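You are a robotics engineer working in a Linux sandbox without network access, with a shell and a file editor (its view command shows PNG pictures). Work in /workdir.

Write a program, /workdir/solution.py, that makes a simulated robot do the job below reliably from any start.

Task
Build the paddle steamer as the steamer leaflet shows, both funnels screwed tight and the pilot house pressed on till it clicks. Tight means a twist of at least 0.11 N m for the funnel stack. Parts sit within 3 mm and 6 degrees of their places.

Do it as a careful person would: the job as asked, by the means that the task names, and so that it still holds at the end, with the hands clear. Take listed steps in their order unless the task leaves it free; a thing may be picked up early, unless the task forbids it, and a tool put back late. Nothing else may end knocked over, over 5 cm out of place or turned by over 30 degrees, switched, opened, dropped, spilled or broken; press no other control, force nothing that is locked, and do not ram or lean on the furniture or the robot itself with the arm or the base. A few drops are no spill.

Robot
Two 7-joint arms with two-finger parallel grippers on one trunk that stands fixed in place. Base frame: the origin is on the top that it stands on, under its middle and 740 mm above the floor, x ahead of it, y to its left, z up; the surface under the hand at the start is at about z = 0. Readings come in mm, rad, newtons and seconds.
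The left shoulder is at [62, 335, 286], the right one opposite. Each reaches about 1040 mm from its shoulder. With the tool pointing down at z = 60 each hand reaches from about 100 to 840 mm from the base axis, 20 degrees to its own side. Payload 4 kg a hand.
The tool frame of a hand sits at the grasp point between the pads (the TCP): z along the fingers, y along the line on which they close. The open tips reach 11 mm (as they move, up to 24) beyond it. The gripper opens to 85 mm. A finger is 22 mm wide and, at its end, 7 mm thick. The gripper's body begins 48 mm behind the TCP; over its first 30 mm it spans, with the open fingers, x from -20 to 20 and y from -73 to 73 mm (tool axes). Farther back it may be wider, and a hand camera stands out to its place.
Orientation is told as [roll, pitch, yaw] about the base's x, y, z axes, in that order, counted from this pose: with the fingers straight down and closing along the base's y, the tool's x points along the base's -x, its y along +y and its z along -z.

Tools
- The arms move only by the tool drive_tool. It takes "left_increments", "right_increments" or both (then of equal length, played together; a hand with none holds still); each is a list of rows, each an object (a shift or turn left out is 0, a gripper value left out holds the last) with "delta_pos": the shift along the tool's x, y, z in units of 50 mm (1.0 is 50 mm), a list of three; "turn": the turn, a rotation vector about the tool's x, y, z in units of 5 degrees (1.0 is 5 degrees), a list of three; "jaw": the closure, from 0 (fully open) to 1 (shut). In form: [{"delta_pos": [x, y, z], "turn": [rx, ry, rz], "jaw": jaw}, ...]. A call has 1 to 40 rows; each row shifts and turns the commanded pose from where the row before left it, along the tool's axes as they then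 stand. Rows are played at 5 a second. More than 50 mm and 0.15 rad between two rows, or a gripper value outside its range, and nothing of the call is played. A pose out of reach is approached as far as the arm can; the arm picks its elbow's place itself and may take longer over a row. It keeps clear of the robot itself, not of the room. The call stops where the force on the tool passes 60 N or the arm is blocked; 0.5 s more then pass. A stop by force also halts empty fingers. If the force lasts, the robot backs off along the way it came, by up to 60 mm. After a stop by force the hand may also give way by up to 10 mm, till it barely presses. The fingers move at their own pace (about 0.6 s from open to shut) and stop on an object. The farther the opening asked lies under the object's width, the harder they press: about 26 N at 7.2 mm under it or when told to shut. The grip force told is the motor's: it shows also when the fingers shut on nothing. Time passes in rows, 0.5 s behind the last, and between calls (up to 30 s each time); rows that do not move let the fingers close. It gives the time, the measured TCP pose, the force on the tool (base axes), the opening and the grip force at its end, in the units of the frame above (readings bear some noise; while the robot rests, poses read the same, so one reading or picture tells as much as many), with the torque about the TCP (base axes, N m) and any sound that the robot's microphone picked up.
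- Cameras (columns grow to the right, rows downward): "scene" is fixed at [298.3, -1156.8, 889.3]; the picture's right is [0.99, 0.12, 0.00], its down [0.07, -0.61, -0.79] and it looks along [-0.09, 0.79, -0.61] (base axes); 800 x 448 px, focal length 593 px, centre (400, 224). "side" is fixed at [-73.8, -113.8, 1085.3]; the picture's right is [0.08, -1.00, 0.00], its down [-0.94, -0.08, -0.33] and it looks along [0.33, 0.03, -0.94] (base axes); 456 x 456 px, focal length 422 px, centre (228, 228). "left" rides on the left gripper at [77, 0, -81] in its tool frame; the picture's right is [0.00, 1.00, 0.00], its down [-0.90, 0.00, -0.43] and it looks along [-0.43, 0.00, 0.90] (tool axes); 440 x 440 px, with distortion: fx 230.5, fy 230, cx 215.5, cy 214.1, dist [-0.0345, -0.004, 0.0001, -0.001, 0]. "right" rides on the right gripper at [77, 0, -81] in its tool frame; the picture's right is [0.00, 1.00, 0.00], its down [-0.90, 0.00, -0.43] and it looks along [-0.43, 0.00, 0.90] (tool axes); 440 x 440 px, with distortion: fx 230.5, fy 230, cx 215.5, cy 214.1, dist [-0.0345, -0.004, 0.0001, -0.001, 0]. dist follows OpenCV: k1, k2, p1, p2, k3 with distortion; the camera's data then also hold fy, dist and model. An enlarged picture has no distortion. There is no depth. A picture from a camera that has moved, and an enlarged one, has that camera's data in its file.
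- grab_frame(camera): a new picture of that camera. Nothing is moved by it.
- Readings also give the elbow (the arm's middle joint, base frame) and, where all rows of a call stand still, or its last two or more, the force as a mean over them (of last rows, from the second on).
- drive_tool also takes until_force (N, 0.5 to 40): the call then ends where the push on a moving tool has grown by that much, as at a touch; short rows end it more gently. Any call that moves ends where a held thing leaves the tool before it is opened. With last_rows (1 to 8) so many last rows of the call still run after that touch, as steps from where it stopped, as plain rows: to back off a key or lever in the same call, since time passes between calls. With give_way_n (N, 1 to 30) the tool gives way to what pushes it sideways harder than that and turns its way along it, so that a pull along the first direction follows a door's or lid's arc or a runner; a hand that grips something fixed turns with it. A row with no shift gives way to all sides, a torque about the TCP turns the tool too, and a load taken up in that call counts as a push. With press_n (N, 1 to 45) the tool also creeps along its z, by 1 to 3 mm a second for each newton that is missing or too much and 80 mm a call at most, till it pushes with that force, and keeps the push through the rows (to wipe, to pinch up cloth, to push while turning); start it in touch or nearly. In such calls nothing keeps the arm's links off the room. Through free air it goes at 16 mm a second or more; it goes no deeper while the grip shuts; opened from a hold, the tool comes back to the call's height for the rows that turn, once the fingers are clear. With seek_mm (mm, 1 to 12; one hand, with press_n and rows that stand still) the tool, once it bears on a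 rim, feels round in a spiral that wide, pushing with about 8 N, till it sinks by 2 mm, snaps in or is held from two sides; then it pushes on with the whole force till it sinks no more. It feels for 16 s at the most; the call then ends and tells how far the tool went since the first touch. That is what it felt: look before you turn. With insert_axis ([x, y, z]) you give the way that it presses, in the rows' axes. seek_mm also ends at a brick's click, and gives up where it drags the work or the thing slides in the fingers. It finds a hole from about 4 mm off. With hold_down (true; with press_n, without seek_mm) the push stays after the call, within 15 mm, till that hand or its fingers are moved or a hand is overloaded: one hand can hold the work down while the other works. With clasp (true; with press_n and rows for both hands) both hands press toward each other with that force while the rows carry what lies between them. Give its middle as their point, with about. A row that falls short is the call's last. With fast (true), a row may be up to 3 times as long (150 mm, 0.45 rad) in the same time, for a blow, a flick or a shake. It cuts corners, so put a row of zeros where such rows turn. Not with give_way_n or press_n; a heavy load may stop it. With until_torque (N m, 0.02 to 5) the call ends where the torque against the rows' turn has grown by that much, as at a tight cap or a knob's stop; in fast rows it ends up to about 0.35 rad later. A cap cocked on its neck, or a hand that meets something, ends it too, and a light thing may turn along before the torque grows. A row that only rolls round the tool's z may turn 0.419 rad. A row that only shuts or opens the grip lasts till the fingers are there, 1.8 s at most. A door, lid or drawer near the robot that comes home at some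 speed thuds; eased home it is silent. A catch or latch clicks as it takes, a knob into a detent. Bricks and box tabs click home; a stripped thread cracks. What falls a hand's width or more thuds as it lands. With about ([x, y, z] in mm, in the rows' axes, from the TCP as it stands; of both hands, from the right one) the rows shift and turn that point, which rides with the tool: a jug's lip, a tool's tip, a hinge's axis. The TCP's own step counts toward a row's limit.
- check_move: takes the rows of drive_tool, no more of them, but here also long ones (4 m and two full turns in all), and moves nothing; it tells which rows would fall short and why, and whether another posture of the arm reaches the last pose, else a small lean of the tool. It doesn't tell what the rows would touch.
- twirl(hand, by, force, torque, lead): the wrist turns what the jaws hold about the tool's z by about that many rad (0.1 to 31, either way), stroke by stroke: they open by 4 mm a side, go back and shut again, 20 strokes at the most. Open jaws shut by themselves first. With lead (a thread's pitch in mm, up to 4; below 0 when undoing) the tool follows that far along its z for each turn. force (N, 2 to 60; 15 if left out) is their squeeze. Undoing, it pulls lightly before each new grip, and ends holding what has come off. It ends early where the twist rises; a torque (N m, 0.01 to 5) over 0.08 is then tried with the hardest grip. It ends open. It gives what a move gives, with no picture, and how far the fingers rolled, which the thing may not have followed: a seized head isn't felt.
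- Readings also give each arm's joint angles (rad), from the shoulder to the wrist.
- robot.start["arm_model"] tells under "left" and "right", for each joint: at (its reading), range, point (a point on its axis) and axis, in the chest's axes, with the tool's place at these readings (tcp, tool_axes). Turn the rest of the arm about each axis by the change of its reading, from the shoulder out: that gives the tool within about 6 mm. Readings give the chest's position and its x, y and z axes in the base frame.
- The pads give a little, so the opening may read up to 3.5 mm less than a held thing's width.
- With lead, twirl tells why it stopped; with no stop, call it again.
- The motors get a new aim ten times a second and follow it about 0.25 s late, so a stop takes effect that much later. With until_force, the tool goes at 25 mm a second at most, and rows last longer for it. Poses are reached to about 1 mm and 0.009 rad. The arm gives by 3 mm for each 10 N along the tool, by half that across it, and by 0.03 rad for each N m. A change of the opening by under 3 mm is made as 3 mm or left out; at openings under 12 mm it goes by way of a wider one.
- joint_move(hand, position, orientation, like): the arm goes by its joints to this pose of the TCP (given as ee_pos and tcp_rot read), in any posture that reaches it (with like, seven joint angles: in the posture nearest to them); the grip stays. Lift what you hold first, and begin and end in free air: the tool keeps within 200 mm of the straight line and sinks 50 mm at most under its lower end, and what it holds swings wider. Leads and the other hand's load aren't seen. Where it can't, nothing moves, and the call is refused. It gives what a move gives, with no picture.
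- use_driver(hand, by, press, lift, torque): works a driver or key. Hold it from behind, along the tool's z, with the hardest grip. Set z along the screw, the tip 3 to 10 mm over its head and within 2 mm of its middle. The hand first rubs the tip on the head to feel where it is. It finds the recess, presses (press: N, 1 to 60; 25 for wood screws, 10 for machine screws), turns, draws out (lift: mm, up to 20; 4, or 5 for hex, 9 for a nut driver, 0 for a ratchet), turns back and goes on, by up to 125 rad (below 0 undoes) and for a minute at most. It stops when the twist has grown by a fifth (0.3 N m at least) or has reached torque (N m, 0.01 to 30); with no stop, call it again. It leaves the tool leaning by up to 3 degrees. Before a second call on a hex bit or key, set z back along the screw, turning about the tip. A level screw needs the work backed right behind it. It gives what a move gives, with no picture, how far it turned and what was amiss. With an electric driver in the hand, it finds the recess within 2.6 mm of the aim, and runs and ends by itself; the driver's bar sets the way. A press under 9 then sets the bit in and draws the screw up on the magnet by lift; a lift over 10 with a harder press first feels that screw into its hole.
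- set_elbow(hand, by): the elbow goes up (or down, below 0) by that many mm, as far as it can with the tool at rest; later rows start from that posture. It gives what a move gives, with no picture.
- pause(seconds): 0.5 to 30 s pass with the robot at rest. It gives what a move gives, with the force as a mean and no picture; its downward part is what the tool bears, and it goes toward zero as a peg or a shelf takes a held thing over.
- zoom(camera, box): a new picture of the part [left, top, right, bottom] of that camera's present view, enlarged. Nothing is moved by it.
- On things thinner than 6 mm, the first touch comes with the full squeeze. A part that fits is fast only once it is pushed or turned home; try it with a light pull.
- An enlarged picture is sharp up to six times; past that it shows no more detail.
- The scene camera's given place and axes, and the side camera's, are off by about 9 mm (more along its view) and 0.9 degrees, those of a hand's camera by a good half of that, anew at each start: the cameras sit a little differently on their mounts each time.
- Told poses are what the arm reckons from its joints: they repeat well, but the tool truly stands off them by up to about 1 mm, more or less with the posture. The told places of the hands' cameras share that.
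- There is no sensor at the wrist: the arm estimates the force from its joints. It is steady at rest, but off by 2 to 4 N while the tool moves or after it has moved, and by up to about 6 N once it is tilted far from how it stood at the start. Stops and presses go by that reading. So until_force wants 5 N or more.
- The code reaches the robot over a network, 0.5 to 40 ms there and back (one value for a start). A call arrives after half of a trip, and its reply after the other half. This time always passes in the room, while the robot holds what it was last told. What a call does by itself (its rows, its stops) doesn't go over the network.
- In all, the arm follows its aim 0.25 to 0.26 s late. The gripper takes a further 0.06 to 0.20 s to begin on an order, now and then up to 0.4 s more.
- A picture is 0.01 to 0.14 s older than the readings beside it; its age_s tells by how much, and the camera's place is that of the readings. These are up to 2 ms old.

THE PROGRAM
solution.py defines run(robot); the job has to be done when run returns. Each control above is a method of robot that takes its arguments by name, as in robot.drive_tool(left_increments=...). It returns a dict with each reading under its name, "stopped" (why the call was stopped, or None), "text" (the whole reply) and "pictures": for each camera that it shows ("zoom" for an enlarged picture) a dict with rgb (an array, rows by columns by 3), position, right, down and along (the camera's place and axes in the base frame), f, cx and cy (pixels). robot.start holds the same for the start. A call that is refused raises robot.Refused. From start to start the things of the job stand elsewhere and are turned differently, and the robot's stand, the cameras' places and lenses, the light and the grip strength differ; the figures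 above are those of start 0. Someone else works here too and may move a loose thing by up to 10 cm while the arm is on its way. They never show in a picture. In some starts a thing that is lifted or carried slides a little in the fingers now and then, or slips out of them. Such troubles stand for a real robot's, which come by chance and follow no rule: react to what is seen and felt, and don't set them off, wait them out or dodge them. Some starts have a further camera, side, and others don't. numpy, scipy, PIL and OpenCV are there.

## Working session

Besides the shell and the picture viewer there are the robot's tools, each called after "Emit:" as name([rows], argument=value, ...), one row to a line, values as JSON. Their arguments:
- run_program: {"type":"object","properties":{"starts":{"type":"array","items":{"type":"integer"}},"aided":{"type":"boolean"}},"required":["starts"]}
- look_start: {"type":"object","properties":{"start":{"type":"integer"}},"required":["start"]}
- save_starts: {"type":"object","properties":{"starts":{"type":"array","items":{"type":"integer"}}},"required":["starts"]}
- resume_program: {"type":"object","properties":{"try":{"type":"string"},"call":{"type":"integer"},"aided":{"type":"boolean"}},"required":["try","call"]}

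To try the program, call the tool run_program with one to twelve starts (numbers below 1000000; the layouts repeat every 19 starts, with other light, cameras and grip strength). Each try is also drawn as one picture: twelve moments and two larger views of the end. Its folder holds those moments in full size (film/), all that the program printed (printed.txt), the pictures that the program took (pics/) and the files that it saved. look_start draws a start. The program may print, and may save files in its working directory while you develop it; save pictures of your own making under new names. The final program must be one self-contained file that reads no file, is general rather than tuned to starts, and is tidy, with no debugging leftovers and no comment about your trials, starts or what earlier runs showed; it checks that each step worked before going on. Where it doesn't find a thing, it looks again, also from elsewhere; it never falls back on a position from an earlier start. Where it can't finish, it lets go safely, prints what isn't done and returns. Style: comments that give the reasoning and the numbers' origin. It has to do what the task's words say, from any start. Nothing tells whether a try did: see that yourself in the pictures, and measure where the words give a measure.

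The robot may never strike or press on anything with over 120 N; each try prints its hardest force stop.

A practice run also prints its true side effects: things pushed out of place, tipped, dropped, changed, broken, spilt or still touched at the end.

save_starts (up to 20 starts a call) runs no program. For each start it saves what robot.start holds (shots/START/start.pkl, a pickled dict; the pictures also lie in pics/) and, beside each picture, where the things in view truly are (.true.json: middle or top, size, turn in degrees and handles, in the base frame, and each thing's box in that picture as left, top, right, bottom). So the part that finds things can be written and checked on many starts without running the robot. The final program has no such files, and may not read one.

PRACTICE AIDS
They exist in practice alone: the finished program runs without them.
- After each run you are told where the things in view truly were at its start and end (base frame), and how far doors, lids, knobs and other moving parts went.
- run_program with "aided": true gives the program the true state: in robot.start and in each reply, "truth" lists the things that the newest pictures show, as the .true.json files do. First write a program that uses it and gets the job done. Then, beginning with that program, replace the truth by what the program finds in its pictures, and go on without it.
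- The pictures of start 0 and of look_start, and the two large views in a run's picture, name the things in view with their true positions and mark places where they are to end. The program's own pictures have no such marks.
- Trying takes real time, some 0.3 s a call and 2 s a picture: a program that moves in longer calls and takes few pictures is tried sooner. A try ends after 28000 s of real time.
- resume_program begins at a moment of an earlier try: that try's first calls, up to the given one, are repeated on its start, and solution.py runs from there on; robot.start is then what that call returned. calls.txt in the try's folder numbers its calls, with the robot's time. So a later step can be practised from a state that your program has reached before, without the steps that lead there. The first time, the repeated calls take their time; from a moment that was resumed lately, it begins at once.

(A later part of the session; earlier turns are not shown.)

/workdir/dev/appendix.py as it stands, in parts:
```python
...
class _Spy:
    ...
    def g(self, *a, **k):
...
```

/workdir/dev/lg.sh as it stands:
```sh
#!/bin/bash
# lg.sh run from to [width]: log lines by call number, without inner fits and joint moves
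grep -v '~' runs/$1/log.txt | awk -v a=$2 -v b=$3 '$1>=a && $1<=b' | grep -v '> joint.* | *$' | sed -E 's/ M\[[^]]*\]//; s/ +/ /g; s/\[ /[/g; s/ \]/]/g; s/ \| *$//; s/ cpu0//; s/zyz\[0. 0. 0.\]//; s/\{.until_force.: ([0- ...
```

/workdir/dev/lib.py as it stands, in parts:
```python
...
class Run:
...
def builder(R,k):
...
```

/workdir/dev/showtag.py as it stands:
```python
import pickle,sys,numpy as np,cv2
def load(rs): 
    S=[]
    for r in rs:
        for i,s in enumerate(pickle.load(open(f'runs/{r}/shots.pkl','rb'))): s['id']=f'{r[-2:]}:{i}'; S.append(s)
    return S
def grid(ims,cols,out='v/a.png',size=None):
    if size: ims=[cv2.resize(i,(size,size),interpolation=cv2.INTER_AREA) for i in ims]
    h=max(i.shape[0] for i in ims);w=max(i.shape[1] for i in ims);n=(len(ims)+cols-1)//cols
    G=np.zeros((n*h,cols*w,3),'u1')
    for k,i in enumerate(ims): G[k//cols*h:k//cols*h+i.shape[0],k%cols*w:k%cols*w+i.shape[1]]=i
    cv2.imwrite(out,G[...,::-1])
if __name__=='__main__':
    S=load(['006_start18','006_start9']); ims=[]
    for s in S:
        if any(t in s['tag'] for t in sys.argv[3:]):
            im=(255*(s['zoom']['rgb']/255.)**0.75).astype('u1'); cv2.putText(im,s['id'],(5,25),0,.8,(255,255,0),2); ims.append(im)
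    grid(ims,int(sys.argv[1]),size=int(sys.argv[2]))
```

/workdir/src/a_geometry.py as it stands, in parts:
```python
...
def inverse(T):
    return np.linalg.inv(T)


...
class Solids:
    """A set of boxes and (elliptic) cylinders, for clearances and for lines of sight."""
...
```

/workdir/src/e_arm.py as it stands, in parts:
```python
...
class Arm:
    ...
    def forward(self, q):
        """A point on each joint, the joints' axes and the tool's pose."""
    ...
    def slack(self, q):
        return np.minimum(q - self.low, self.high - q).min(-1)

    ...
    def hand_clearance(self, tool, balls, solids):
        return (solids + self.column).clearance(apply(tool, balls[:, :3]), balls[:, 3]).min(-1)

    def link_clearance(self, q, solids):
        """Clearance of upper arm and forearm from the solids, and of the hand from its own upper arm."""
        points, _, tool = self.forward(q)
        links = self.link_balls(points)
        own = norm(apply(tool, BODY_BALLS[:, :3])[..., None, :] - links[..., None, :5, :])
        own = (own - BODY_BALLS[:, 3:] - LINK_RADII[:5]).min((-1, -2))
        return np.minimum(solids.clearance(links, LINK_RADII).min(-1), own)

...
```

View /workdir/runs/018_start9/film.png

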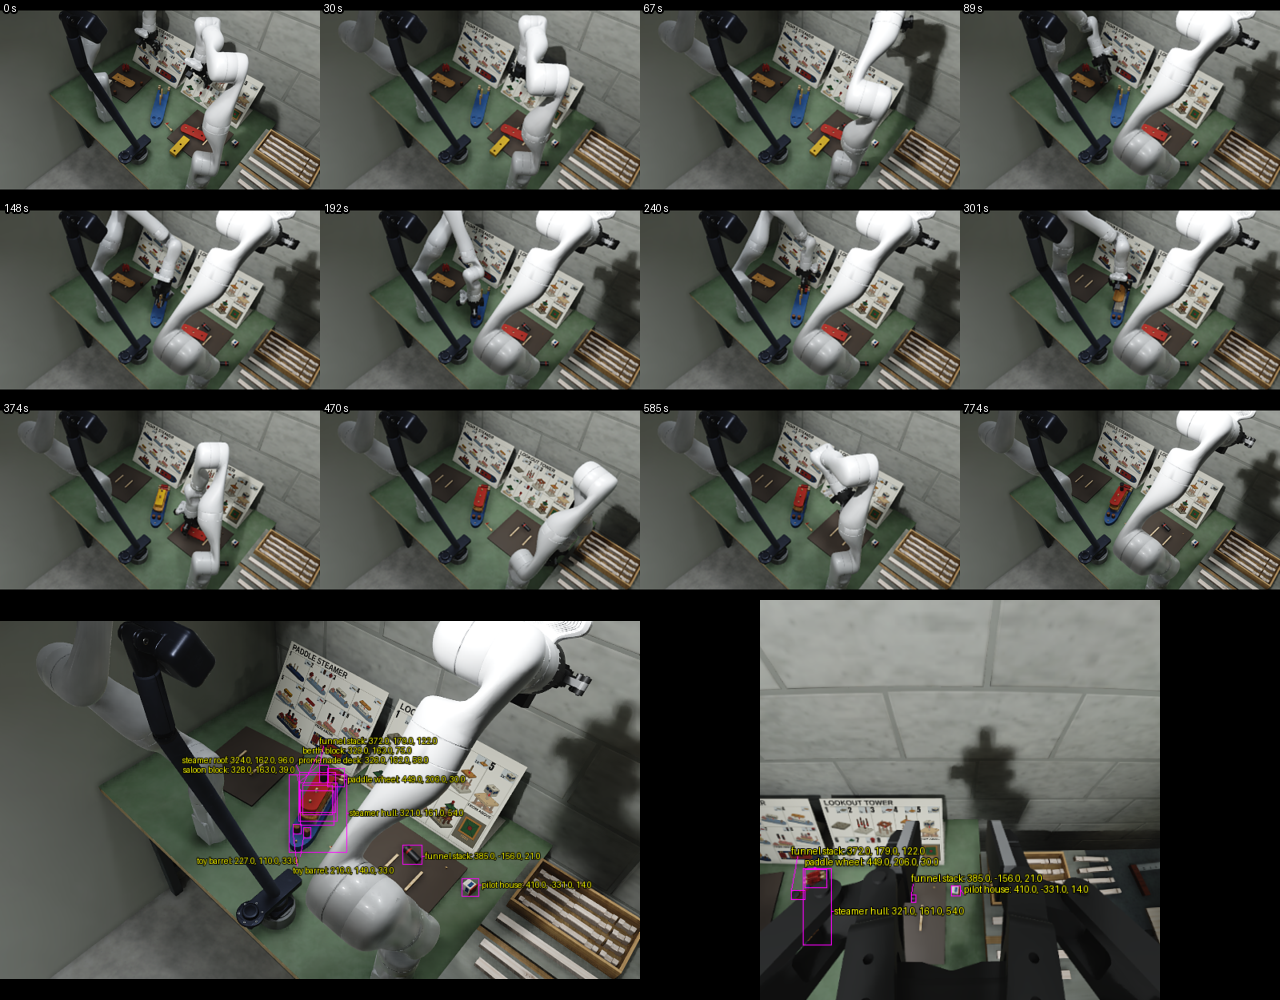

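```bash
cd /workdir && cat dev/lib.py | head -80; cat > /tmp/q.py <<'E'
import sys; sys.path.insert(0,'/workdir/dev')
from lib import *
np.set_printoptions(precision=2,suppress=True,linewidth=200)
for run,ks in (('018_start9',range(0,11)),('018_start2',(1,13)),('018_start0',(7,8,9,10,11))):
    R=Run(run)
    for k in ks:
        b=builder(R,k); a=b.arms[1]
        q=a.joints; p,_,tool=a.forward(q)
        print(run,k,q,'slack',a.slack(q).round(2),'own',a.link_clearance(q,S.Solids()).round(0),'col',a.hand_clearance(tool,a.balls,S.Solids()).round(0),'wrist',p[5].round(),'elbow',p[3].round())
print(a.low,a.high)
E
python3 /tmp/q.py
```

```text
import sys,pickle,glob,time,json,os;sys.path.insert(0,'/workdir/dev')
for _f in sorted(glob.glob('/workdir/src/*.py')): exec(compile(open(_f).read(),_f,'exec'))
from showtag import grid
np.set_printoptions(precision=2,suppress=True,linewidth=200)
RUNS=sorted(glob.glob('/workdir/runs/00[89]_*'))
KINDS={'steamer hull':HULL,'saloon block':SALOON,'promenade deck':DECK,'berth block':BERTH,'steamer roof':ROOF,'paddle wheel':WHEEL,'toy barrel':BARREL,'toy flagstaff':FLAGSTAFF,'funnel stack':FUNNEL,'pilot house':HOUSE,'fittings board':TRAY,'deck board':TRAY}
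def loadviews(r):
    n=int(r.split('start')[1]);st=pickle.load(open(f'/workdir/shots/{n%19}/start.pkl','rb'));arms={h:Arm(st,h) for h in ('left','right')};out=[];last=None
    for a in arms.values(): a.joints=PARKED.copy();a.tool=a.forward(a.joints)[2]
    for s in pickle.load(open(r+'/shots.pkl','rb')):
        a=arms[s['hand']]
        if np.abs(a.joints-s['q']).max()>.01: a.tool=pose(*s['pose']);a.joints=np.array(s['q'])
        a.gap=s['gap'];v=View(a,s['zoom'],arms['left'].column+arms['right'].column);v.tag=s['tag'];out.append(v)
    for a in arms.values(): a.balance=colour_balance([v for v in out if v.arm is a and v.tag=='tile'])
    return arms,out,pickle.load(open(r+'/truth.pkl','rb'))
def overlay(v,items,k=1,gamma=.8,crop=None):
    im=(255*(v.rgb/255.)**gamma).astype('u1');im=cv2.resize(im,None,fx=k,fy=k,interpolation=2)
    for sh,T in items:
        m=v.edges(sh,T,1,Solids())
        if m is None: continue
        for u in v.project(m[0])[0]: cv2.circle(im,tuple(int(x) for x in ((u+.5)*k-.5)*16),10,(0,255,255),-1,cv2.LINE_AA,4)
    return im
KS=dict(HULL=HULL, TRAY=TRAY, WHEEL=WHEEL, BARREL=BARREL, FUNNEL=FUNNEL, HOUSE=HOUSE, FLAGSTAFF=FLAGSTAFF, SALOON=SALOON, DECK=DECK, BERTH=BERTH, ROOF=ROOF)
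def dd(A,B): return (difference(A,B)*[1,1,1,57.3,57.3,57.3]).round(2)
class Run:
    def __init__(s,name):
        s.dir=sorted(glob.glob(f'/workdir/runs/*{name}'))[-1];d=pickle.load(open(s.dir+'/events.pkl','rb'));s.V,s.E=d['views'],d['events']
        s.files=sorted(glob.glob(s.dir+'/pics/*_zoom.png'),key=lambda f:int(os.path.basename(f).split('_')[0]));s.n=int(s.dir.split('start')[1])
        st=pickle.load(open(f'/workdir/shots/{s.n%19}/start.pkl','rb'));s.arms={h:Arm(st,h) for h in ('left','right')};s.cache={}
        for e in s.E:
            for h,(c,b) in e['cal'].items(): s.arms[h].camera_error,s.arms[h].balance=c,b
    def view(s,i):
        if i not in s.cache:
            d=s.V[i];a=s.arms[d['arm']];a.tool=d['tool'];s.cache[i]=View(a,dict(d['picture'],rgb=cv2.imread(s.files[i])[...,::-1].copy()),Solids(*d['screen']))
        return s.cache[i]
    def args(s,k):
        e=s.E[k]
        return KS[e['kind']].shape,e['T'],[s.view(i) for i in e['views']],e['span'],Solids(*e['others']),e['prior'],e['ground'] and Solids(*e['ground'])
    def draw(s,k,which=None,T=None,z=1):
        e=s.E[k];out=[]
        for i in (e['views'] if which is None else np.array(e['views'])[which]):
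            v=s.view(i);im=(255*(v.rgb/255.)**.75).astype('u1');im=cv2.resize(im,None,fx=z,fy=z,interpolation=2)
            if 'find' in e: items=[(KS[n].shape,P,Solids()) for n,P in e['known']]+([(KS[e['find']].shape,e['out'],Solids())] if e['out'] is not None else [])
            else: items=[(KS[e['kind']].shape,e['out'][0] if T is None else T,Solids(*e['others']))]
            for sh,P,o in items:
                m=v.edges(sh,P,1,o)
                if m is None: continue
                for u,off,w,sc in zip(v.project(m[0])[0],m[2],m[3],m[4]): cv2.circle(im,tuple(int(x) for x in ((u+.5)*z-.5)*16),16,(0,255,255) if abs(off)<max(sc,.4) and w>.2 else (255,0,255),-1,cv2.LINE_AA,4)
            cv2.putText(im,f'e{k} v{i}',(4,16),0,.55,(255,255,0),1);out.append(im)
        return out
def builder(R,k):
    "a Builder in the state of snapshot k"
    d=pickle.load(open(R.dir+'/events.pkl','rb'))['states'][k]
    class Fake: start=pickle.load(open(f'/workdir/shots/{R.n%19}/start.pkl','rb'));Refused=KeyError
    b=Builder(Fake);b.room=Solids(*[np.array(x,float) for x in d['room']])
    for n,T,seat,lost in d['things']: t=Thing(KS[n],T);t.seat,t.lost=seat,lost;b.things.append(t)
    b.hull=b.things[0]
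    for a,s in zip(b.arms,d['arms']):
        vars(a).update(s);a.held=None if s['held'] is None else b.things[s['held']]
    return bTraceback (most recent call last):
  File "/tmp/q.py", line 9, in <module>
    print(run,k,q,'slack',a.slack(q).round(2),'own',a.link_clearance(q,S.Solids()).round(0),'col',a.hand_clearance(tool,a.balls,S.Solids()).round(0),'wrist',p[5].round(),'elbow',p[3].round())
                                                                       ^
NameError: name 'S' is not defined. Did you mean: 'KS'?
```

```bash
cd /workdir && sed -i 's/S\.Solids/Solids/g' /tmp/q.py && python3 /tmp/q.py
```

```text
018_start9 0 [-0.36  0.44 -0.09  2.41 -0.16  0.49  2.71] slack 0.12 own 40.0 col 40.0 wrist [ 317. -407.  367.] elbow [ 224. -398.  667.]
018_start9 1 [-0.36  0.46 -0.1   2.42 -0.15  0.45  2.69] slack 0.11 own 40.0 col 40.0 wrist [ 318. -404.  360.] elbow [ 233. -402.  662.]
018_start9 2 [-0.39  0.48 -0.14  2.42 -0.11  0.42  2.66] slack 0.11 own 40.0 col 40.0 wrist [ 316. -404.  356.] elbow [ 236. -409.  660.]
018_start9 3 [-0.38  0.49 -0.12  2.43 -0.13  0.4   2.68] slack 0.1 own 40.0 col 40.0 wrist [ 316. -403.  351.] elbow [ 243. -408.  656.]
018_start9 4 [-0.38  0.5  -0.14  2.43 -0.1   0.39  2.65] slack 0.1 own 40.0 col 40.0 wrist [ 315. -401.  349.] elbow [ 244. -410.  656.]
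018_start9 5 [-0.38  0.46 -0.13  2.42 -0.13  0.45  2.67] slack 0.11 own 40.0 col 40.0 wrist [ 318. -405.  360.] elbow [ 232. -405.  662.]
018_start9 6 [-0.37  0.53 -0.13  2.44 -0.1   0.35  2.64] slack 0.09 own 40.0 col 40.0 wrist [ 315. -399.  340.] elbow [ 257. -412.  648.]
018_start9 7 [-0.38  0.49 -0.13  2.42 -0.12  0.42  2.67] slack 0.11 own 40.0 col 40.0 wrist [ 317. -403.  353.] elbow [ 240. -408.  658.]
018_start9 8 [-0.36  0.46 -0.1   2.41 -0.14  0.46  2.69] slack 0.12 own 40.0 col 40.0 wrist [ 318. -404.  361.] elbow [ 232. -401.  663.]
018_start9 9 [-0.36  0.44 -0.08  2.41 -0.18  0.49  2.74] slack 0.12 own 40.0 col 40.0 wrist [ 317. -408.  367.] elbow [ 224. -398.  667.]
018_start9 10 [-0.39  0.48 -0.14  2.43 -0.12  0.41  2.66] slack 0.1 own 40.0 col 40.0 wrist [ 315. -404.  354.] elbow [ 238. -410.  659.]
018_start2 1 [ 0.61  0.5   0.95  2.45 -0.85  0.54 -2.35] slack 0.08 own 40.0 col 40.0 wrist [ 318. -355.  381.] elbow [ 235. -218.  652.]
018_start2 13 [ 0.63  0.5   0.98  2.45 -0.84  0.55 -1.75] slack 0.08 own 40.0 col 40.0 wrist [ 316. -355.  384.] elbow [ 231. -215.  653.]
018_start0 7 [-0.21  0.7   0.64  2.1   0.07  0.92 -2.36] slack 0.43 own 40.0 col 40.0 wrist [ 359. -560.  341.] elbow [ 327. -393.  605.]
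018_start0 8 [-0.18  0.61  0.69  2.06  0.1   1.06 -2.34] slack 0.47 own 40.0 col 40.0 wrist [ 361. -567.  381.] elbow [ 300. -381.  628.]
018_start0 9 [-0.25  0.59  0.84  2.34 -0.39  0.58 -1.89] slack 0.19 own 40.0 col 40.0 wrist [ 256. -557.  365.] elbow [ 288. -396.  633.]
018_start0 10 [-0.26  0.59  0.82  2.34 -0.4   0.56 -1.88] slack 0.19 own 40.0 col 40.0 wrist [ 256. -556.  362.] elbow [ 289. -398.  632.]
018_start0 11 [-0.79  0.48  0.09  2.33  0.3   0.54 -2.66] slack 0.2 own 40.0 col 40.0 wrist [ 256. -555.  363.] elbow [ 193. -471.  659.]
[-3.05 -2.2  -3.05  0.03 -3.05 -2.04 -3.05] [3.05 2.2  3.05 2.53 3.05 2.04 3.05]
```

```bash
cd /workdir && grep -H "until_force" runs/01[0-7]_start*/log.txt | grep STOP | grep -v "until_force': 8" | sed -E 's/runs.//; s/.log.txt//; s/ +/ /g; s/STOP stopped in row ([0-9]+).*/ROW \1/; s/ M\[[^]]*\]//' | cut -c1-180 | head -20; echo; grep -H "until_force': 8" runs/018_start*/log.txt | grep STOP | sed -E 's/.*F\[ *([^]]*)\].*/\1/' | awk '{printf "%s ", $3}'; echo; bash dev/lg.sh 018_start0 296 395 200 | grep -v "offset\| fit .*span"
```

```text
013_start0: 361 537.9 > drive l 24 {'until_force': 12.0} [200.3 59.4 88.8] tilt19 gap0.0 F[1.1 0.2 0.1] err[ 0.14 1.31 35.84] ROW 17

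1.8 1.6 2.1 1.3 -0.6 2.8 1. 0.1 0.7 2.2 2.3 1.3 2.9 2.2 -0.8 1.7 0.1 2.5 1.5 2.3 1.3 0. 1. 1.4 1.4 3.2 2. 0.8 0.3 1.7 0.4 -0.1 0.9 -0.4 1.1 1.6 -1.5 -1.9 0.4 1.3 1.2 -0.6 0.6 0.8 0.3 1.1 0. -0.2 -0.2 -1.5 0.2 3.4 4. 3. 3.2 4.6 0.2 1.9 4.3 
 296 437.1 > drive r 17 u12 [193.3 -494.7 68.3] tilt15 gap58.0/0 F[-0.4 -1.2 0.] err[-0.65 -0.81 0.02]
 298 439.1 > drive r 7 u12 [194.6 -494.4 39.4] tilt15 gap58.0/0 F[-0.6 -0.6 -2.7] err[0.37 -0.49 -0.2]
 300 440.8 > drive r 1 [194.5 -494.1 39.5] tilt15 gap42.1/26 F[-0.6 -0.5 -2.4] err[0.27 -0.19 -0.1]
 301 440.8 e963+2 grip BERTH change [-0.16 0.26 -0.11 -0.28 -0.22 0.2] share 0.96 best 0.97
 302 442.2 > drive r 4 [193.9 -494. 54.6] tilt15 gap42.1/26 F[-1.6 -1.3 -2.8] err[-0.33 -0.09 0.]
 303 443.5 > drive r 6 [194. -494.9 129.9] tilt15 gap0.0/19 F[-0.6 -1.7 -1.2] err[-0.23 -0.99 -37.74] STOP stopped in row 5 (right hand): the held thing left the tool; the commanded pose is now the me
 303 443.5 !! pick_up Trouble the berth block slipped out of the fingers s2
 303 443.5 # regain BERTH@[210. -451. 113.]
 304 444.4 > drive r 2 [194.1 -495.3 162.8] tilt15 gap0.0/19 F[-0.1 -0.5 -2.1] err[0.1 -0.4 0.27]
 308 455.4 e990 find BERTH [205.5 -456. 22.2] [205.5 -456. 9.2] zyz[65.9 0. -178.3] merit=1.40
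 308 455.4 # plan BERTH@[206. -456. 22.] [-8. 0. 62.] 
 308 455.4 = plan plan right cost 7.9 w42.0 tip[-7.2 0. 12.3] tilt30 direct
 308 455.4 # pick_up BERTH@[206. -456. 22.] plan right cost 7.9 w42.0 tip[-7.2 0. 12.3] tilt30 direct
 308 455.4 # reach BERTH@[206. -456. 22.] plan right cost 7.9 w42.0 tip[-7.2 0. 12.3] tilt30 direct
 312 465.5 !! reach Trouble the berth block lies otherwise than was thought s3
 312 465.5 # plan BERTH@[206. -456. 22.] [-8. 0. 62.] 
 312 465.5 = plan plan right cost 6.8 w42.0 tip[7.2 0. 12.3] tilt30 direct
 312 465.5 # pick_up BERTH@[206. -456. 22.] plan right cost 6.8 w42.0 tip[7.2 0. 12.3] tilt30 direct
 312 465.5 # reach BERTH@[206. -456. 22.] plan right cost 6.8 w42.0 tip[7.2 0. 12.3] tilt30 direct
 315 471.5 > drive r 19 u12 [204.9 -458.6 68.7] tilt30 gap58.0/0 F[-0.8 -1.7 -0.8] err[0.24 0.65 -0.16]
 318 473.6 > drive r 7 u12 [204.8 -458.9 39.7] tilt30 gap58.0/0 F[-1.1 -2. -1.8] err[0.09 0.26 -0.44]
 321 475.4 > drive r 1 [204.8 -459. 39.9] tilt30 gap42.1/26 F[-1. -1.9 -1.8] err[0.09 0.16 -0.24]
 323 475.4 e1013+9 grip BERTH change [-0.08 0.05 0.59 -0.24 0.79 -0.1] share 0.72 best 0.79
 324 477.0 > drive r 4 [204.9 -459.7 54.6] tilt30 gap42.1/26 F[-2.5 -0.4 -1.9] err[0.19 -0.54 -0.54]
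 325 478.7 > drive r 6 [203.9 -458.8 168.9] tilt30 gap42.1/25 F[-3.2 -0.4 -2.8] err[-0.81 0.36 -0.16]
 325 478.7 # fit_on right [-8. 0. 62.] 
 328 487.7 # side_look right HULL@[313. -46. 55.]
 332 490.8 = side_look .. cpu1
 334 490.8 e1025+9 grip BERTH change [-13.03 -0.75 -0.4 1.11 0.91 0.58] share 0.54 best 0.88
 337 493.1 > drive r 5 u12 [310.1 -47.5 151.8] tilt28 gap42.1/26 F[-0.5 -1. -1.5] err[-0.83 -0.18 -0.28]
 339 493.1 e1038+9 grip BERTH change [-0.05 0.1 -0.1 -0.31 -0.21 -0.15] share 0.88 best 0.89
 342 494.8 > drive r 1 u12 [310.8 -47. 149.] tilt28 gap42.1/26 F[0.1 -0.5 -1.9] err[-0.08 0.5 -0.12]
 342 494.8 # feel_down right [310.9 -47.5 99.9] zyz[-171.8 151.6 178.8] 46.20
 343 498.0 > drive r 26 u8 [309.7 -47.2 134.7] tilt28 gap42.1/26 F[-0.5 -0.3 1.3] err[-1.18 0.3 37.58] STOP stopped in row 14 (right hand): the force on the tool changed by as much as was asked; the c
 343 498.0 = feel_down 34.78
 344 515.1 > drive r 3 {'press_n': 10, 'insert_axis': array([-0.47, -0.01, 0.88]), 'seek_mm': 5} [307.6 -52.3 134.1] tilt28 gap42.1/26 F[3.9 -2.8 7.2] err[-2.1 -5.1 -0.6] | the right tool went since t
 344 515.1 # feel_down right [307.6 -52.3 99.9] zyz[-171.8 151.6 178.8] 46.20
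 345 516.3 > drive r 17 u8 [305.9 -51.5 133.7] tilt29 gap42.1/26 F[2.5 0.2 -0.6] err[-1.7 0.8 36.6] STOP stopped in row 3 (right hand): the force on the tool changed by as much as was asked; the comma
 345 516.3 = feel_down 33.78
 347 516.3 e1051+9 grip BERTH change [-0.79 -0.17 -4.27 0.26 -9.39 -0.07] share 0.67 best 0.83
 347 516.3 !! fit_on Trouble the berth block stuck over its seat s4
 347 516.3 # fit_on right [-8. 0. 62.] 
 348 517.8 > drive r 3 [304.3 -51.7 181.3] tilt29 gap42.1/26 F[0.9 0.3 -2.6] err[-1.6 -0.2 0.54]
 349 519.0 # side_look right HULL@[312. -48. 55.]
 353 521.7 = side_look ..
 355 521.7 e1063+9 grip BERTH change [0.17 0.32 0.27 0.06 0.42 0.36] share 0.83 best 0.85
 357 521.7 !! fit_on Trouble the hull is not where it was s5
 357 521.7 # regain HULL@[307. -52. 55.]
 361 526.8 e1095 find HULL [307. -51.5 54.2] [306.9 -51.6 0.1] zyz[79.2 0.1 106.6] merit=1.03
 365 541.4 e1106 find HULL [306.9 -52. 54.3] [306.9 -52. 0.2] zyz[78.1 0.1 107.7] merit=0.99
 365 541.4 # fit_on right [-8. 0. 62.] 
 366 551.8 # side_look right HULL@[307. -52. 54.]
 372 558.5 = side_look ..
 374 558.5 e1109+9 grip BERTH change [-0.13 -0.34 -0.26 -0.01 0.1 -0.05] share 0.83 best 0.85
 376 558.5 !! fit_on Trouble the hull is not where it was s6
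 376 558.5 # regain HULL@[307. -52. 55.]
 380 563.8 e1141 find HULL [306.9 -51.7 54.3] [306.8 -51.8 0.2] zyz[77.8 0.1 108.] merit=1.02
 384 578.9 e1152 find HULL [306.9 -51.9 54.3] [306.9 -52. 0.2] zyz[80.1 0.1 105.6] merit=1.00
 384 578.9 # set_down right
 388 596.8 e1153+9 grip BERTH change [-0.23 -0.21 0.05 0.47 -0. 0.25] share 0.83 best 0.84
 389 601.4 > drive r 24 u12 [173.2 -558.4 93.7] tilt37 gap42.1/26 F[-0.6 2.5 -0.6] err[-0.59 1.49 38.24] STOP stopped in row 18 (right hand): the force on the tool changed by as much as was asked; the
 389 601.4 !! set_down Trouble the right hand met something on its way down s7
 389 601.4 # set_down right
 390 602.9 > drive r 4 [173.7 -560.7 172.4] tilt37 gap42.1/26 F[0.3 -0.6 -2.3] err[0.5 -2.3 0.03]
 393 603.7 e1163+9 grip BERTH change [-0.15 -0.3 -0.01 0.17 0.07 0.29] share 0.83 best 0.84
 394 605.9 > drive r 24 u12 [173. -558.9 135.9] tilt38 gap0.0/9 F[-0.4 -1.2 -0.7] err[-0.63 0.9 80.36] STOP stopped in row 8 (right hand): the held thing left the tool; the commanded pose is now the m
 394 605.9 !! set_down Trouble the berth block slipped out of the fingers s8
 394 605.9 # regain BERTH@[179. -559. 113.]
 395 606.9 > drive r 2 [173.1 -558.8 162.8] tilt37 gap0.0/21 F[0.3 -1.7 -0.8] err[0.1 0.1 0.71]
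```

```bash
cd /workdir && cat dev/ev.py; cat > /tmp/q.py <<'E'
import sys; sys.path.insert(0,'/workdir/dev')
from lib import *
R=Run('018_start0')
for k0,n in ((1013,9),(1025,9),(1038,9),(1051,9),(1063,9)):
    for k in range(k0,k0+n+1):
        e=R.E[k]; v=R.V[e['views'][0]]; g=inverse(v['tool'])@e['out'][0]
        print(k,e['views'],round(e['span'],1),g[:3,3].round(1),Rotation.from_matrix(g[:3,:3]).as_euler('YXZ',degrees=True).round(1),round(e['out'][1],2))
    print()
E
python3 /tmp/q.py
```

```text
# usage: ev.py cols run e12 e13:-1 v44 [run2 ...]
exec(open('/workdir/dev/lib.py').read())
ims=[]
for a in sys.argv[2:]:
    if 'start' in a: R=Run(a)
    elif a[0]=='e': k,*w=a[1:].split(':');ims+=R.draw(int(k),[int(x) for x in w] or None)
    else: ims.append((255*(R.view(int(a[1:])).rgb/255.)**.75).astype('u1'))
grid(ims,int(sys.argv[1]),size=int(os.environ.get('S',0)) or None)
1013 [173, 174] 1.5 [-12.3  -0.   29.1] [150.9   0.3 179.9] 0.72
1014 [173, 174] 1.5 [-12.3  -0.1  29.2] [151.    0.2 179.9] 0.71
1015 [173, 174] 1.5 [-12.1   0.2  27.7] [ 151.2   -2.5 -178.4] 0.47
1016 [173, 174] 3.5 [-23.6  -0.2  24. ] [151.2  -0.1 179.9] 0.79
1017 [173, 174] 3.5 [-17.1  -0.3  26.9] [151.4  -0.4 179.9] 0.64
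1018 [173, 174] 3.5 [-11.6   0.6  24.5] [ 148.6   -0.9 -179.5] 0.51
1019 [173, 174] 3.5 [-11.6   0.3  24.6] [ 148.    -1.3 -179.2] 0.52
1020 [173, 174] 3.5 [-11.9   0.1  25.8] [ 147.2   -1.2 -179.2] 0.58
1021 [173, 174] 3.5 [-7.5 -0.  32.1] [151.    0.3 179.9] 0.56
1022 [173, 174] 3.5 [-5.  -0.  33.5] [151.2   0.3 179.9] 0.59

1025 [177, 178] 1.5 [-13.2   0.2  29.1] [ 149.4   -1.1 -179.4] 0.54
1026 [177, 178] 1.5 [-13.2  -0.4  28.9] [148.9   2.  179.1] 0.54
1027 [177, 178] 1.5 [-13.2   0.2  28.4] [ 147.9   -1.6 -179.1] 0.58
1028 [177, 178] 3.5 [-25.3  -0.8  28.7] [151.8  -1.  179.9] 0.88
1029 [177, 178] 3.5 [-19.2   0.2  24.8] [ 145.5   -1.6 -178.7] 0.51
1030 [177, 178] 3.5 [-12.9  -0.   27. ] [ 146.1   -2.6 -178.8] 0.59
1031 [177, 178] 3.5 [-12.9   0.   26.9] [ 146.    -2.6 -178.8] 0.59
1032 [177, 178] 3.5 [-13.  -0.  27.] [ 146.2   -2.6 -178.8] 0.59
1033 [177, 178] 3.5 [-8.8 -0.1 31. ] [ 145.1   -2.  -178.7] 0.5
1034 [177, 178] 3.5 [-8.5  0.1 31.2] [ 145.    -1.6 -178.7] 0.49

1038 [181, 182] 1.5 [-25.4  -0.7  28.6] [151.6  -0.6 179.9] 0.88
1039 [181, 182] 1.5 [-25.4  -0.7  28.6] [151.6  -0.7 179.9] 0.88
1040 [181, 182] 1.5 [-25.4  -0.6  28.6] [151.6  -0.5 179.9] 0.88
1041 [181, 182] 3.5 [-34.4  -0.6  23.3] [151.7  -0.5 179.9] 0.67
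1042 [181, 182] 3.5 [-25.4  -0.6  28.5] [151.5  -0.5 179.9] 0.89
1043 [181, 182] 3.5 [-25.4  -0.6  28.6] [151.5  -0.5 179.9] 0.89
1044 [181, 182] 3.5 [-25.4  -0.6  28.6] [151.5  -0.5 179.9] 0.89
1045 [181, 182] 3.5 [-25.4  -0.6  28.6] [151.5  -0.5 179.9] 0.89
1046 [181, 182] 3.5 [-14.1  -0.5  34.2] [151.7  -0.1 179.9] 0.83
1047 [181, 182] 3.5 [-14.1  -0.5  34.3] [151.7  -0.1 179.9] 0.83

1051 [185, 186] 1.5 [-26.3  -0.8  26.2] [ 144.7   -0.7 -179.9] 0.67
1052 [185, 186] 1.5 [-26.3  -0.9  26.2] [ 144.7   -0.8 -179.9] 0.66
1053 [185, 186] 1.5 [-26.7   0.5  29.2] [ 150.8    0.2 -178.7] 0.56
1054 [185, 186] 3.5 [-30.1  -2.4   7.2] [132.4  -0.4 178.4] 0.46
1055 [185, 186] 3.5 [-30.9  -0.7  20.1] [ 142.6   -0.3 -179.9] 0.66
1056 [185, 186] 3.5 [-26.2  -0.9  24.3] [ 142.2   -0.8 -179.9] 0.83
1057 [185, 186] 3.5 [-26.2  -0.9  24.3] [ 142.2   -0.8 -179.9] 0.83
1058 [185, 186] 3.5 [-26.2  -0.8  24.4] [ 142.2   -0.8 -179.9] 0.83
1059 [185, 186] 3.5 [-22.5  -1.   26.4] [ 142.8   -1.3 -179.9] 0.73
1060 [185, 186] 3.5 [-14.2   0.2  25.6] [ 140.1   -1.  -179.4] 0.61

1063 [189, 190] 1.5 [-26.1  -0.5  24.6] [142.5  -0.9 179.9] 0.83
1064 [189, 190] 1.5 [-26.   -0.5  24.6] [142.6  -1.1 179.9] 0.85
1065 [189, 190] 1.5 [-26.   -0.5  24.6] [142.6  -0.9 179.9] 0.84
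1066 [189, 190] 3.5 [-29.4   1.4   8.5] [ 133.3   -1.4 -178.1] 0.49
1067 [189, 190] 3.5 [-29.4   1.4   8.5] [ 133.4   -1.4 -178.1] 0.49
1068 [189, 190] 3.5 [-26.   -0.5  24.7] [142.7  -1.1 179.9] 0.85
1069 [189, 190] 3.5 [-26.   -0.6  24.6] [142.6  -1.1 179.9] 0.84
1070 [189, 190] 3.5 [-26.   -0.6  24.7] [142.8  -1.2 179.9] 0.85
1071 [189, 190] 3.5 [-17.8  -0.3   6.1] [ 124.9   -1.2 -179.8] 0.35
1072 [189, 190] 3.5 [-13.9   0.7  24.9] [ 139.2   -1.3 -179.3] 0.58
```

```bash
cd /workdir && S=420 python3 dev/ev.py 3 018_start0 e1013 e1038 e1056
```

```text
(no output)
```

View /workdir/v/a.png

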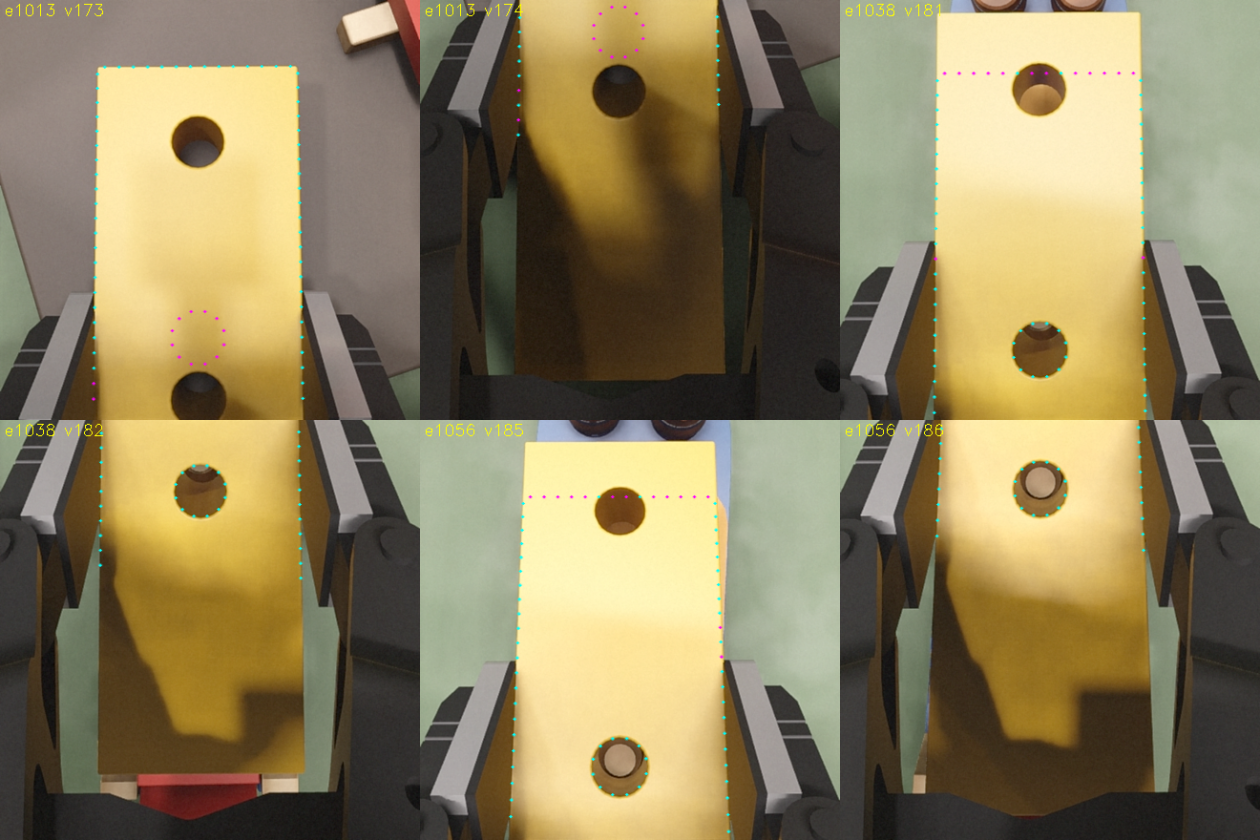

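```bash
cd /workdir && bash dev/lg.sh 018_start0 309 320 200 | grep " fit " | cut -c1-150; S=420 python3 dev/ev.py 3 018_start0 e992 e994 e1000 e1010
```

```text
 312 465.5 e991 fit BERTH v167-167 span6 moved[0.51 0.1 0.03 -0. 0. 0.13] share 1.00 merit 1.46 6:0.96 9:0.25
 312 465.5 e992 fit BERTH v167-167 span6 moved[0.41 0.06 0.58 0.03 0.19 0.13] share 1.00 merit 1.46 6:0.96 9:0.25
 312 465.5 e993 fit BERTH v167-167 span6 moved[0.51 0.1 -0.05 -0. 0. 0.13] share 1.00 merit 1.47 6:0.93
 312 465.5 e994 fit BERTH v167-167 span6 moved[0.44 0.09 0.41 0.12 0.11 0.13] share 1.00 merit 1.47 6:0.93
 312 465.5 e995 fit BERTH v167-167 span6 moved[0.51 0.1 0.03 -0. 0. 0.13] share 1.00 merit 1.46 6:0.96 9:0.25
 312 465.5 e996 fit BERTH v167-167 span6 moved[0.5 0.05 0.6 0. 0.21 0.13] share 1.00 merit 1.46 6:0.96 9:0.25
 312 465.5 e997 fit BERTH v167-167 span6 moved[0.51 0.11 -0.05 -0. 0. 0.13] share 1.00 merit 1.47 6:0.93
 312 465.5 e998 fit BERTH v167-167 span6 moved[0.5 0.09 0.67 -0.48 0.12 0.13] share 1.00 merit 1.47 6:0.93
 314 467.0 e999 fit BERTH v168-168 span6 moved[0.01 -0.03 -0.08 -0.01 0. -0.01] share 1.00 merit 1.48 6:0.96
 314 467.0 e1000 fit BERTH v168-168 span6 moved[0.12 -0.18 0.64 -0.27 -0.31 -0.03] share 1.00 merit 1.48 6:0.96
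 314 467.0 e1001 fit BERTH v168-168 span6 moved[0.01 -0.02 -0.04 -0.01 0. -0.02] share 1.00 merit 1.48 6:1.00 9:0.22
 314 467.0 e1002 fit BERTH v168-168 span6 moved[-0.1 -0.07 0.68 -0. 0.26 -0.] share 1.00 merit 1.48 6:1.00 9:0.22
 314 467.0 e1003 fit BERTH v168-168 span6 moved[0.01 -0.02 -0.08 -0.01 0. -0.01] share 1.00 merit 1.48 6:0.96
 314 467.0 e1004 fit BERTH v168-168 span6 moved[-0.02 -0.06 0.58 -0.19 -0.34 -0.03] share 1.00 merit 1.48 6:0.96
 314 467.0 e1005 fit BERTH v168-168 span6 moved[0.01 -0.02 -0.04 -0.01 0. -0.02] share 1.00 merit 1.48 6:1.00 9:0.22
 314 467.0 e1006 fit BERTH v168-168 span6 moved[0.02 -0.07 0.68 -0. 0.26 -0.] share 1.00 merit 1.48 6:1.00 9:0.22
 317 471.5 e1007 fit BERTH v168-170 span4 moved[0.05 0.08 -0.09 -0.02 0. -0.04] share 0.86 merit 1.33 6:0.95
 317 471.5 e1008 fit BERTH v168-170 span4 moved[0.1 0. 0.19 -0.2 -0.11 -0.04] share 0.86 merit 1.32 6:0.95
 320 473.6 e1010 fit BERTH v168-172 span4 moved[-0. 0.16 0.03 -0.02 -0.02 -0.03] share 0.84 merit 1.30 6:0.95 9:0.00
 320 473.6 e1011 fit BERTH v168-172 span4 moved[0.04 0.11 0.23 -0.11 -0.15 -0.03] share 0.84 merit 1.30 6:0.95 9:0.00
```

View /workdir/v/a.png

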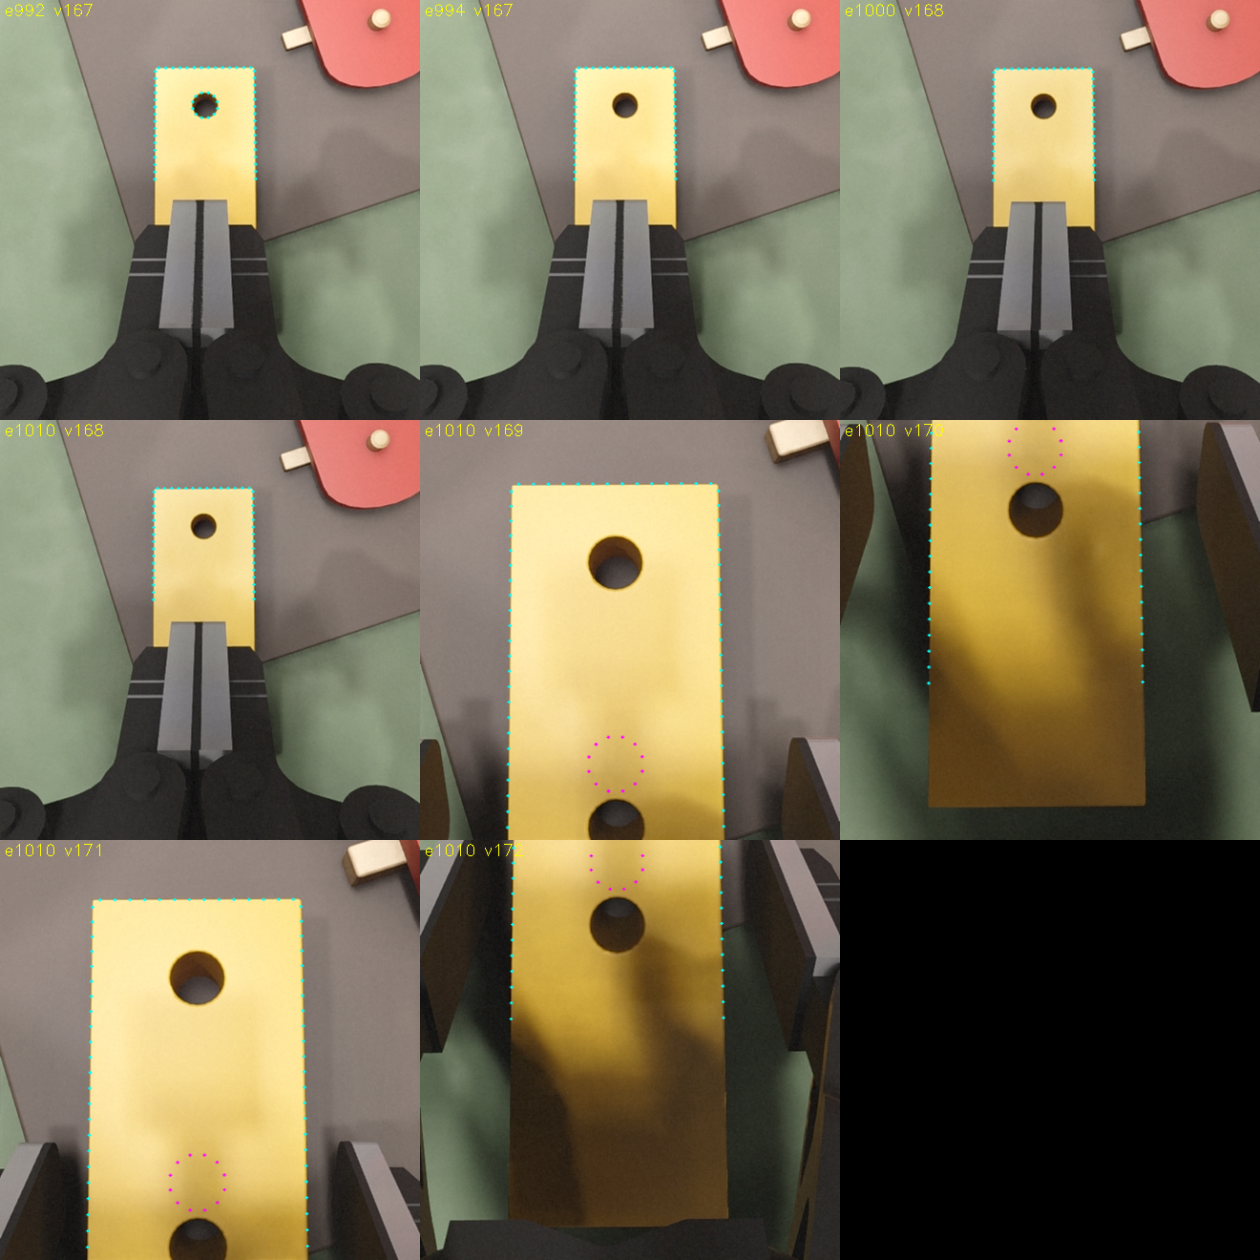

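```bash
cd /workdir && bash dev/lg.sh 018_start2 352 384 190 | grep -v "offset"
```

```text
 355 467.7 e1039+9 grip FUNNEL change [-0.09 0.63 0.32 -0.13 0.05 -0.21] share 0.91 best 0.93
 356 473.5 > drive r 24 u12 [328.4 -344.5 53.2] tilt59 gap21.6/26 F[0.9 -1.2 1.7] err[-0.51 0.64 -1.41]
 357 473.5 e1049+2 grip FUNNEL change [0.08 0.22 -0.24 -0. -0.22 -0.01] share 0.92 best 0.92
 358 474.9 > drive r 4 u12 [328. -344.9 37.4] tilt59 gap21.6/25 F[0.4 -1.4 2.5] err[-1.08 0.38 -0.95]
 358 474.9 # feel_down right [329.1 -345.3 31.4] zyz[-120.1 120.7 -179.9] 0
 359 476.8 > drive r 10 u8 [328.4 -344.7 35.6] tilt59 gap21.6/26 F[0.3 -1.3 3.2] err[-0.68 0.58 6.25] STOP stopped in row 7 (right hand): the force on the tool changed by as much as was aske
 359 476.8 = feel_down 4.25
 359 476.8 # let_go right
 360 477.7 > drive r 1 [328.4 -344.7 35.5] tilt59 gap38.4/0 F[0.1 -1.4 2.8] err[0. 0. -0.1]
 360 477.7 # plan FUNNEL@[319. -359. 28.] [-54. 0. 96.] 
 360 477.7 = plan plan right cost 5.5 w26 tip[0. 0. 40.] tilt0 direct
 360 477.7 # pick_up FUNNEL@[319. -359. 28.] plan right cost 5.5 w26 tip[0. 0. 40.] tilt0 direct
 360 477.7 # reach FUNNEL@[319. -359. 28.] plan right cost 5.5 w26 tip[0. 0. 40.] tilt0 direct
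 361 479.8 > drive r 7 [328.5 -344.1 157.1] tilt59 gap38.4/0 F[1.5 -2.4 -0.1] err[0.1 0.6 -0.15]
 364 483.7 e1052 fit FUNNEL v205-205 span6 moved[-1.16 -0.19 0.34 -0.03 0.05 -0.48] share 0.94 merit 1.39 7:0.29 9:0.92
 364 483.7 e1054 fit FUNNEL v205-205 span6 moved[0.72 -0.58 0.1 -0.05 -0.01 0.07] share 0.32 merit 0.00 7:0.00 9:0.87
 364 483.7 e1055 fit FUNNEL v205-205 span6 moved[-7.5 1.82 14.36 -4.2 -4.74 -0.88] share 0.46 merit 0.00 7:0.00 9:0.89
 365 487.4 > drive r 15 u12 [317.9 -359.3 86.8] tilt0 gap42.4/0 F[-0.5 0.3 0.2] err[-0.3 0.26 -0.43]
 366 487.4 e1056 fit FUNNEL v205-206 span4 moved[-0.02 0.18 0.61 -0.06 0.05 -1.23] share 0.94 merit 1.39 7:0.61 9:0.93
 367 489.2 > drive r 6 u12 [317.4 -357.1 71.5] tilt0 gap42.4/0 F[-1.3 1.3 1.] err[-0.81 2.24 7.36] STOP stopped in row 6 (right hand): the force on the tool changed by as much as was asked; 
 367 489.2 !! reach Trouble the right hand met something on its way down s1
 367 489.2 # plan FUNNEL@[318. -359. 27.] [-54. 0. 96.] 
 367 489.2 = plan plan right cost 5.4 w26 tip[0. 0. 40.] tilt0 direct
 367 489.2 # pick_up FUNNEL@[318. -359. 27.] plan right cost 5.4 w26 tip[0. 0. 40.] tilt0 direct
 367 489.2 # reach FUNNEL@[318. -359. 27.] plan right cost 5.4 w26 tip[0. 0. 40.] tilt0 direct
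 368 491.0 > drive r 5 [317. -359.9 157.9] tilt0 gap42.4/0 F[-0.2 -0.2 -1.3] err[-0.4 -2.8 -0.38]
 371 495.4 e1059 fit FUNNEL v207-207 span6 moved[-0.07 -0.51 0.62 -0.01 0.03 -0.12] share 0.94 merit 0.00 7:0.15 9:0.94
 371 495.4 e1061 fit FUNNEL v207-207 span6 moved[2.12 -0.83 -0.05 -0.02 -0.02 -0.01] share 0.39 merit 0.00 7:0.00 9:0.91
 371 495.4 e1062 fit FUNNEL v207-207 span6 moved[-10.04 -5.88 24.64 0.35 -6.7 0.02] share 0.57 merit 0.00 7:0.00 9:0.92
 371 495.4 !! reach Trouble the funnel is not where it was s2
 371 495.4 # regain FUNNEL@[318. -359. 27.]
 375 500.9 e1099 find FUNNEL None
 379 509.5 e1120 find FUNNEL [319.1 -360.5 26.8] [319.1 -360.5 0.3] zyz[143.5 0. 174.3] merit=1.37
 379 509.5 # plan FUNNEL@[319. -360. 27.] [-54. 0. 96.] 
 379 509.5 = plan plan right cost 5.5 w26 tip[0. 0. 40.] tilt0 direct
 379 509.5 # pick_up FUNNEL@[319. -360. 27.] plan right cost 5.5 w26 tip[0. 0. 40.] tilt0 direct
 379 509.5 # reach FUNNEL@[319. -360. 27.] plan right cost 5.5 w26 tip[0. 0. 40.] tilt0 direct
 381 514.0 e1121 fit FUNNEL v212-212 span6 moved[-1.12 0.61 0.68 -0.02 0.07 -0.36] share 0.95 merit 0.00 7:0.17 9:0.93
 381 514.0 e1123 fit FUNNEL v212-212 span6 moved[0.39 -0.89 0.02 0.01 -0.02 0.] share 0.38 merit 0.00 7:0.00 9:0.89
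 381 514.0 e1124 fit FUNNEL v212-212 span6 moved[-11.74 -2.54 24.64 -0.89 -6.57 0.31] share 0.61 merit 0.00 7:0.00 9:0.90
 381 514.0 !! reach Trouble the funnel is not where it was s3
 381 514.0 # regain FUNNEL@[319. -360. 27.]
```

```bash
cd /workdir && S=420 python3 dev/ev.py 3 018_start2 v207 e1059 e1099
```

```text
(no output)
```

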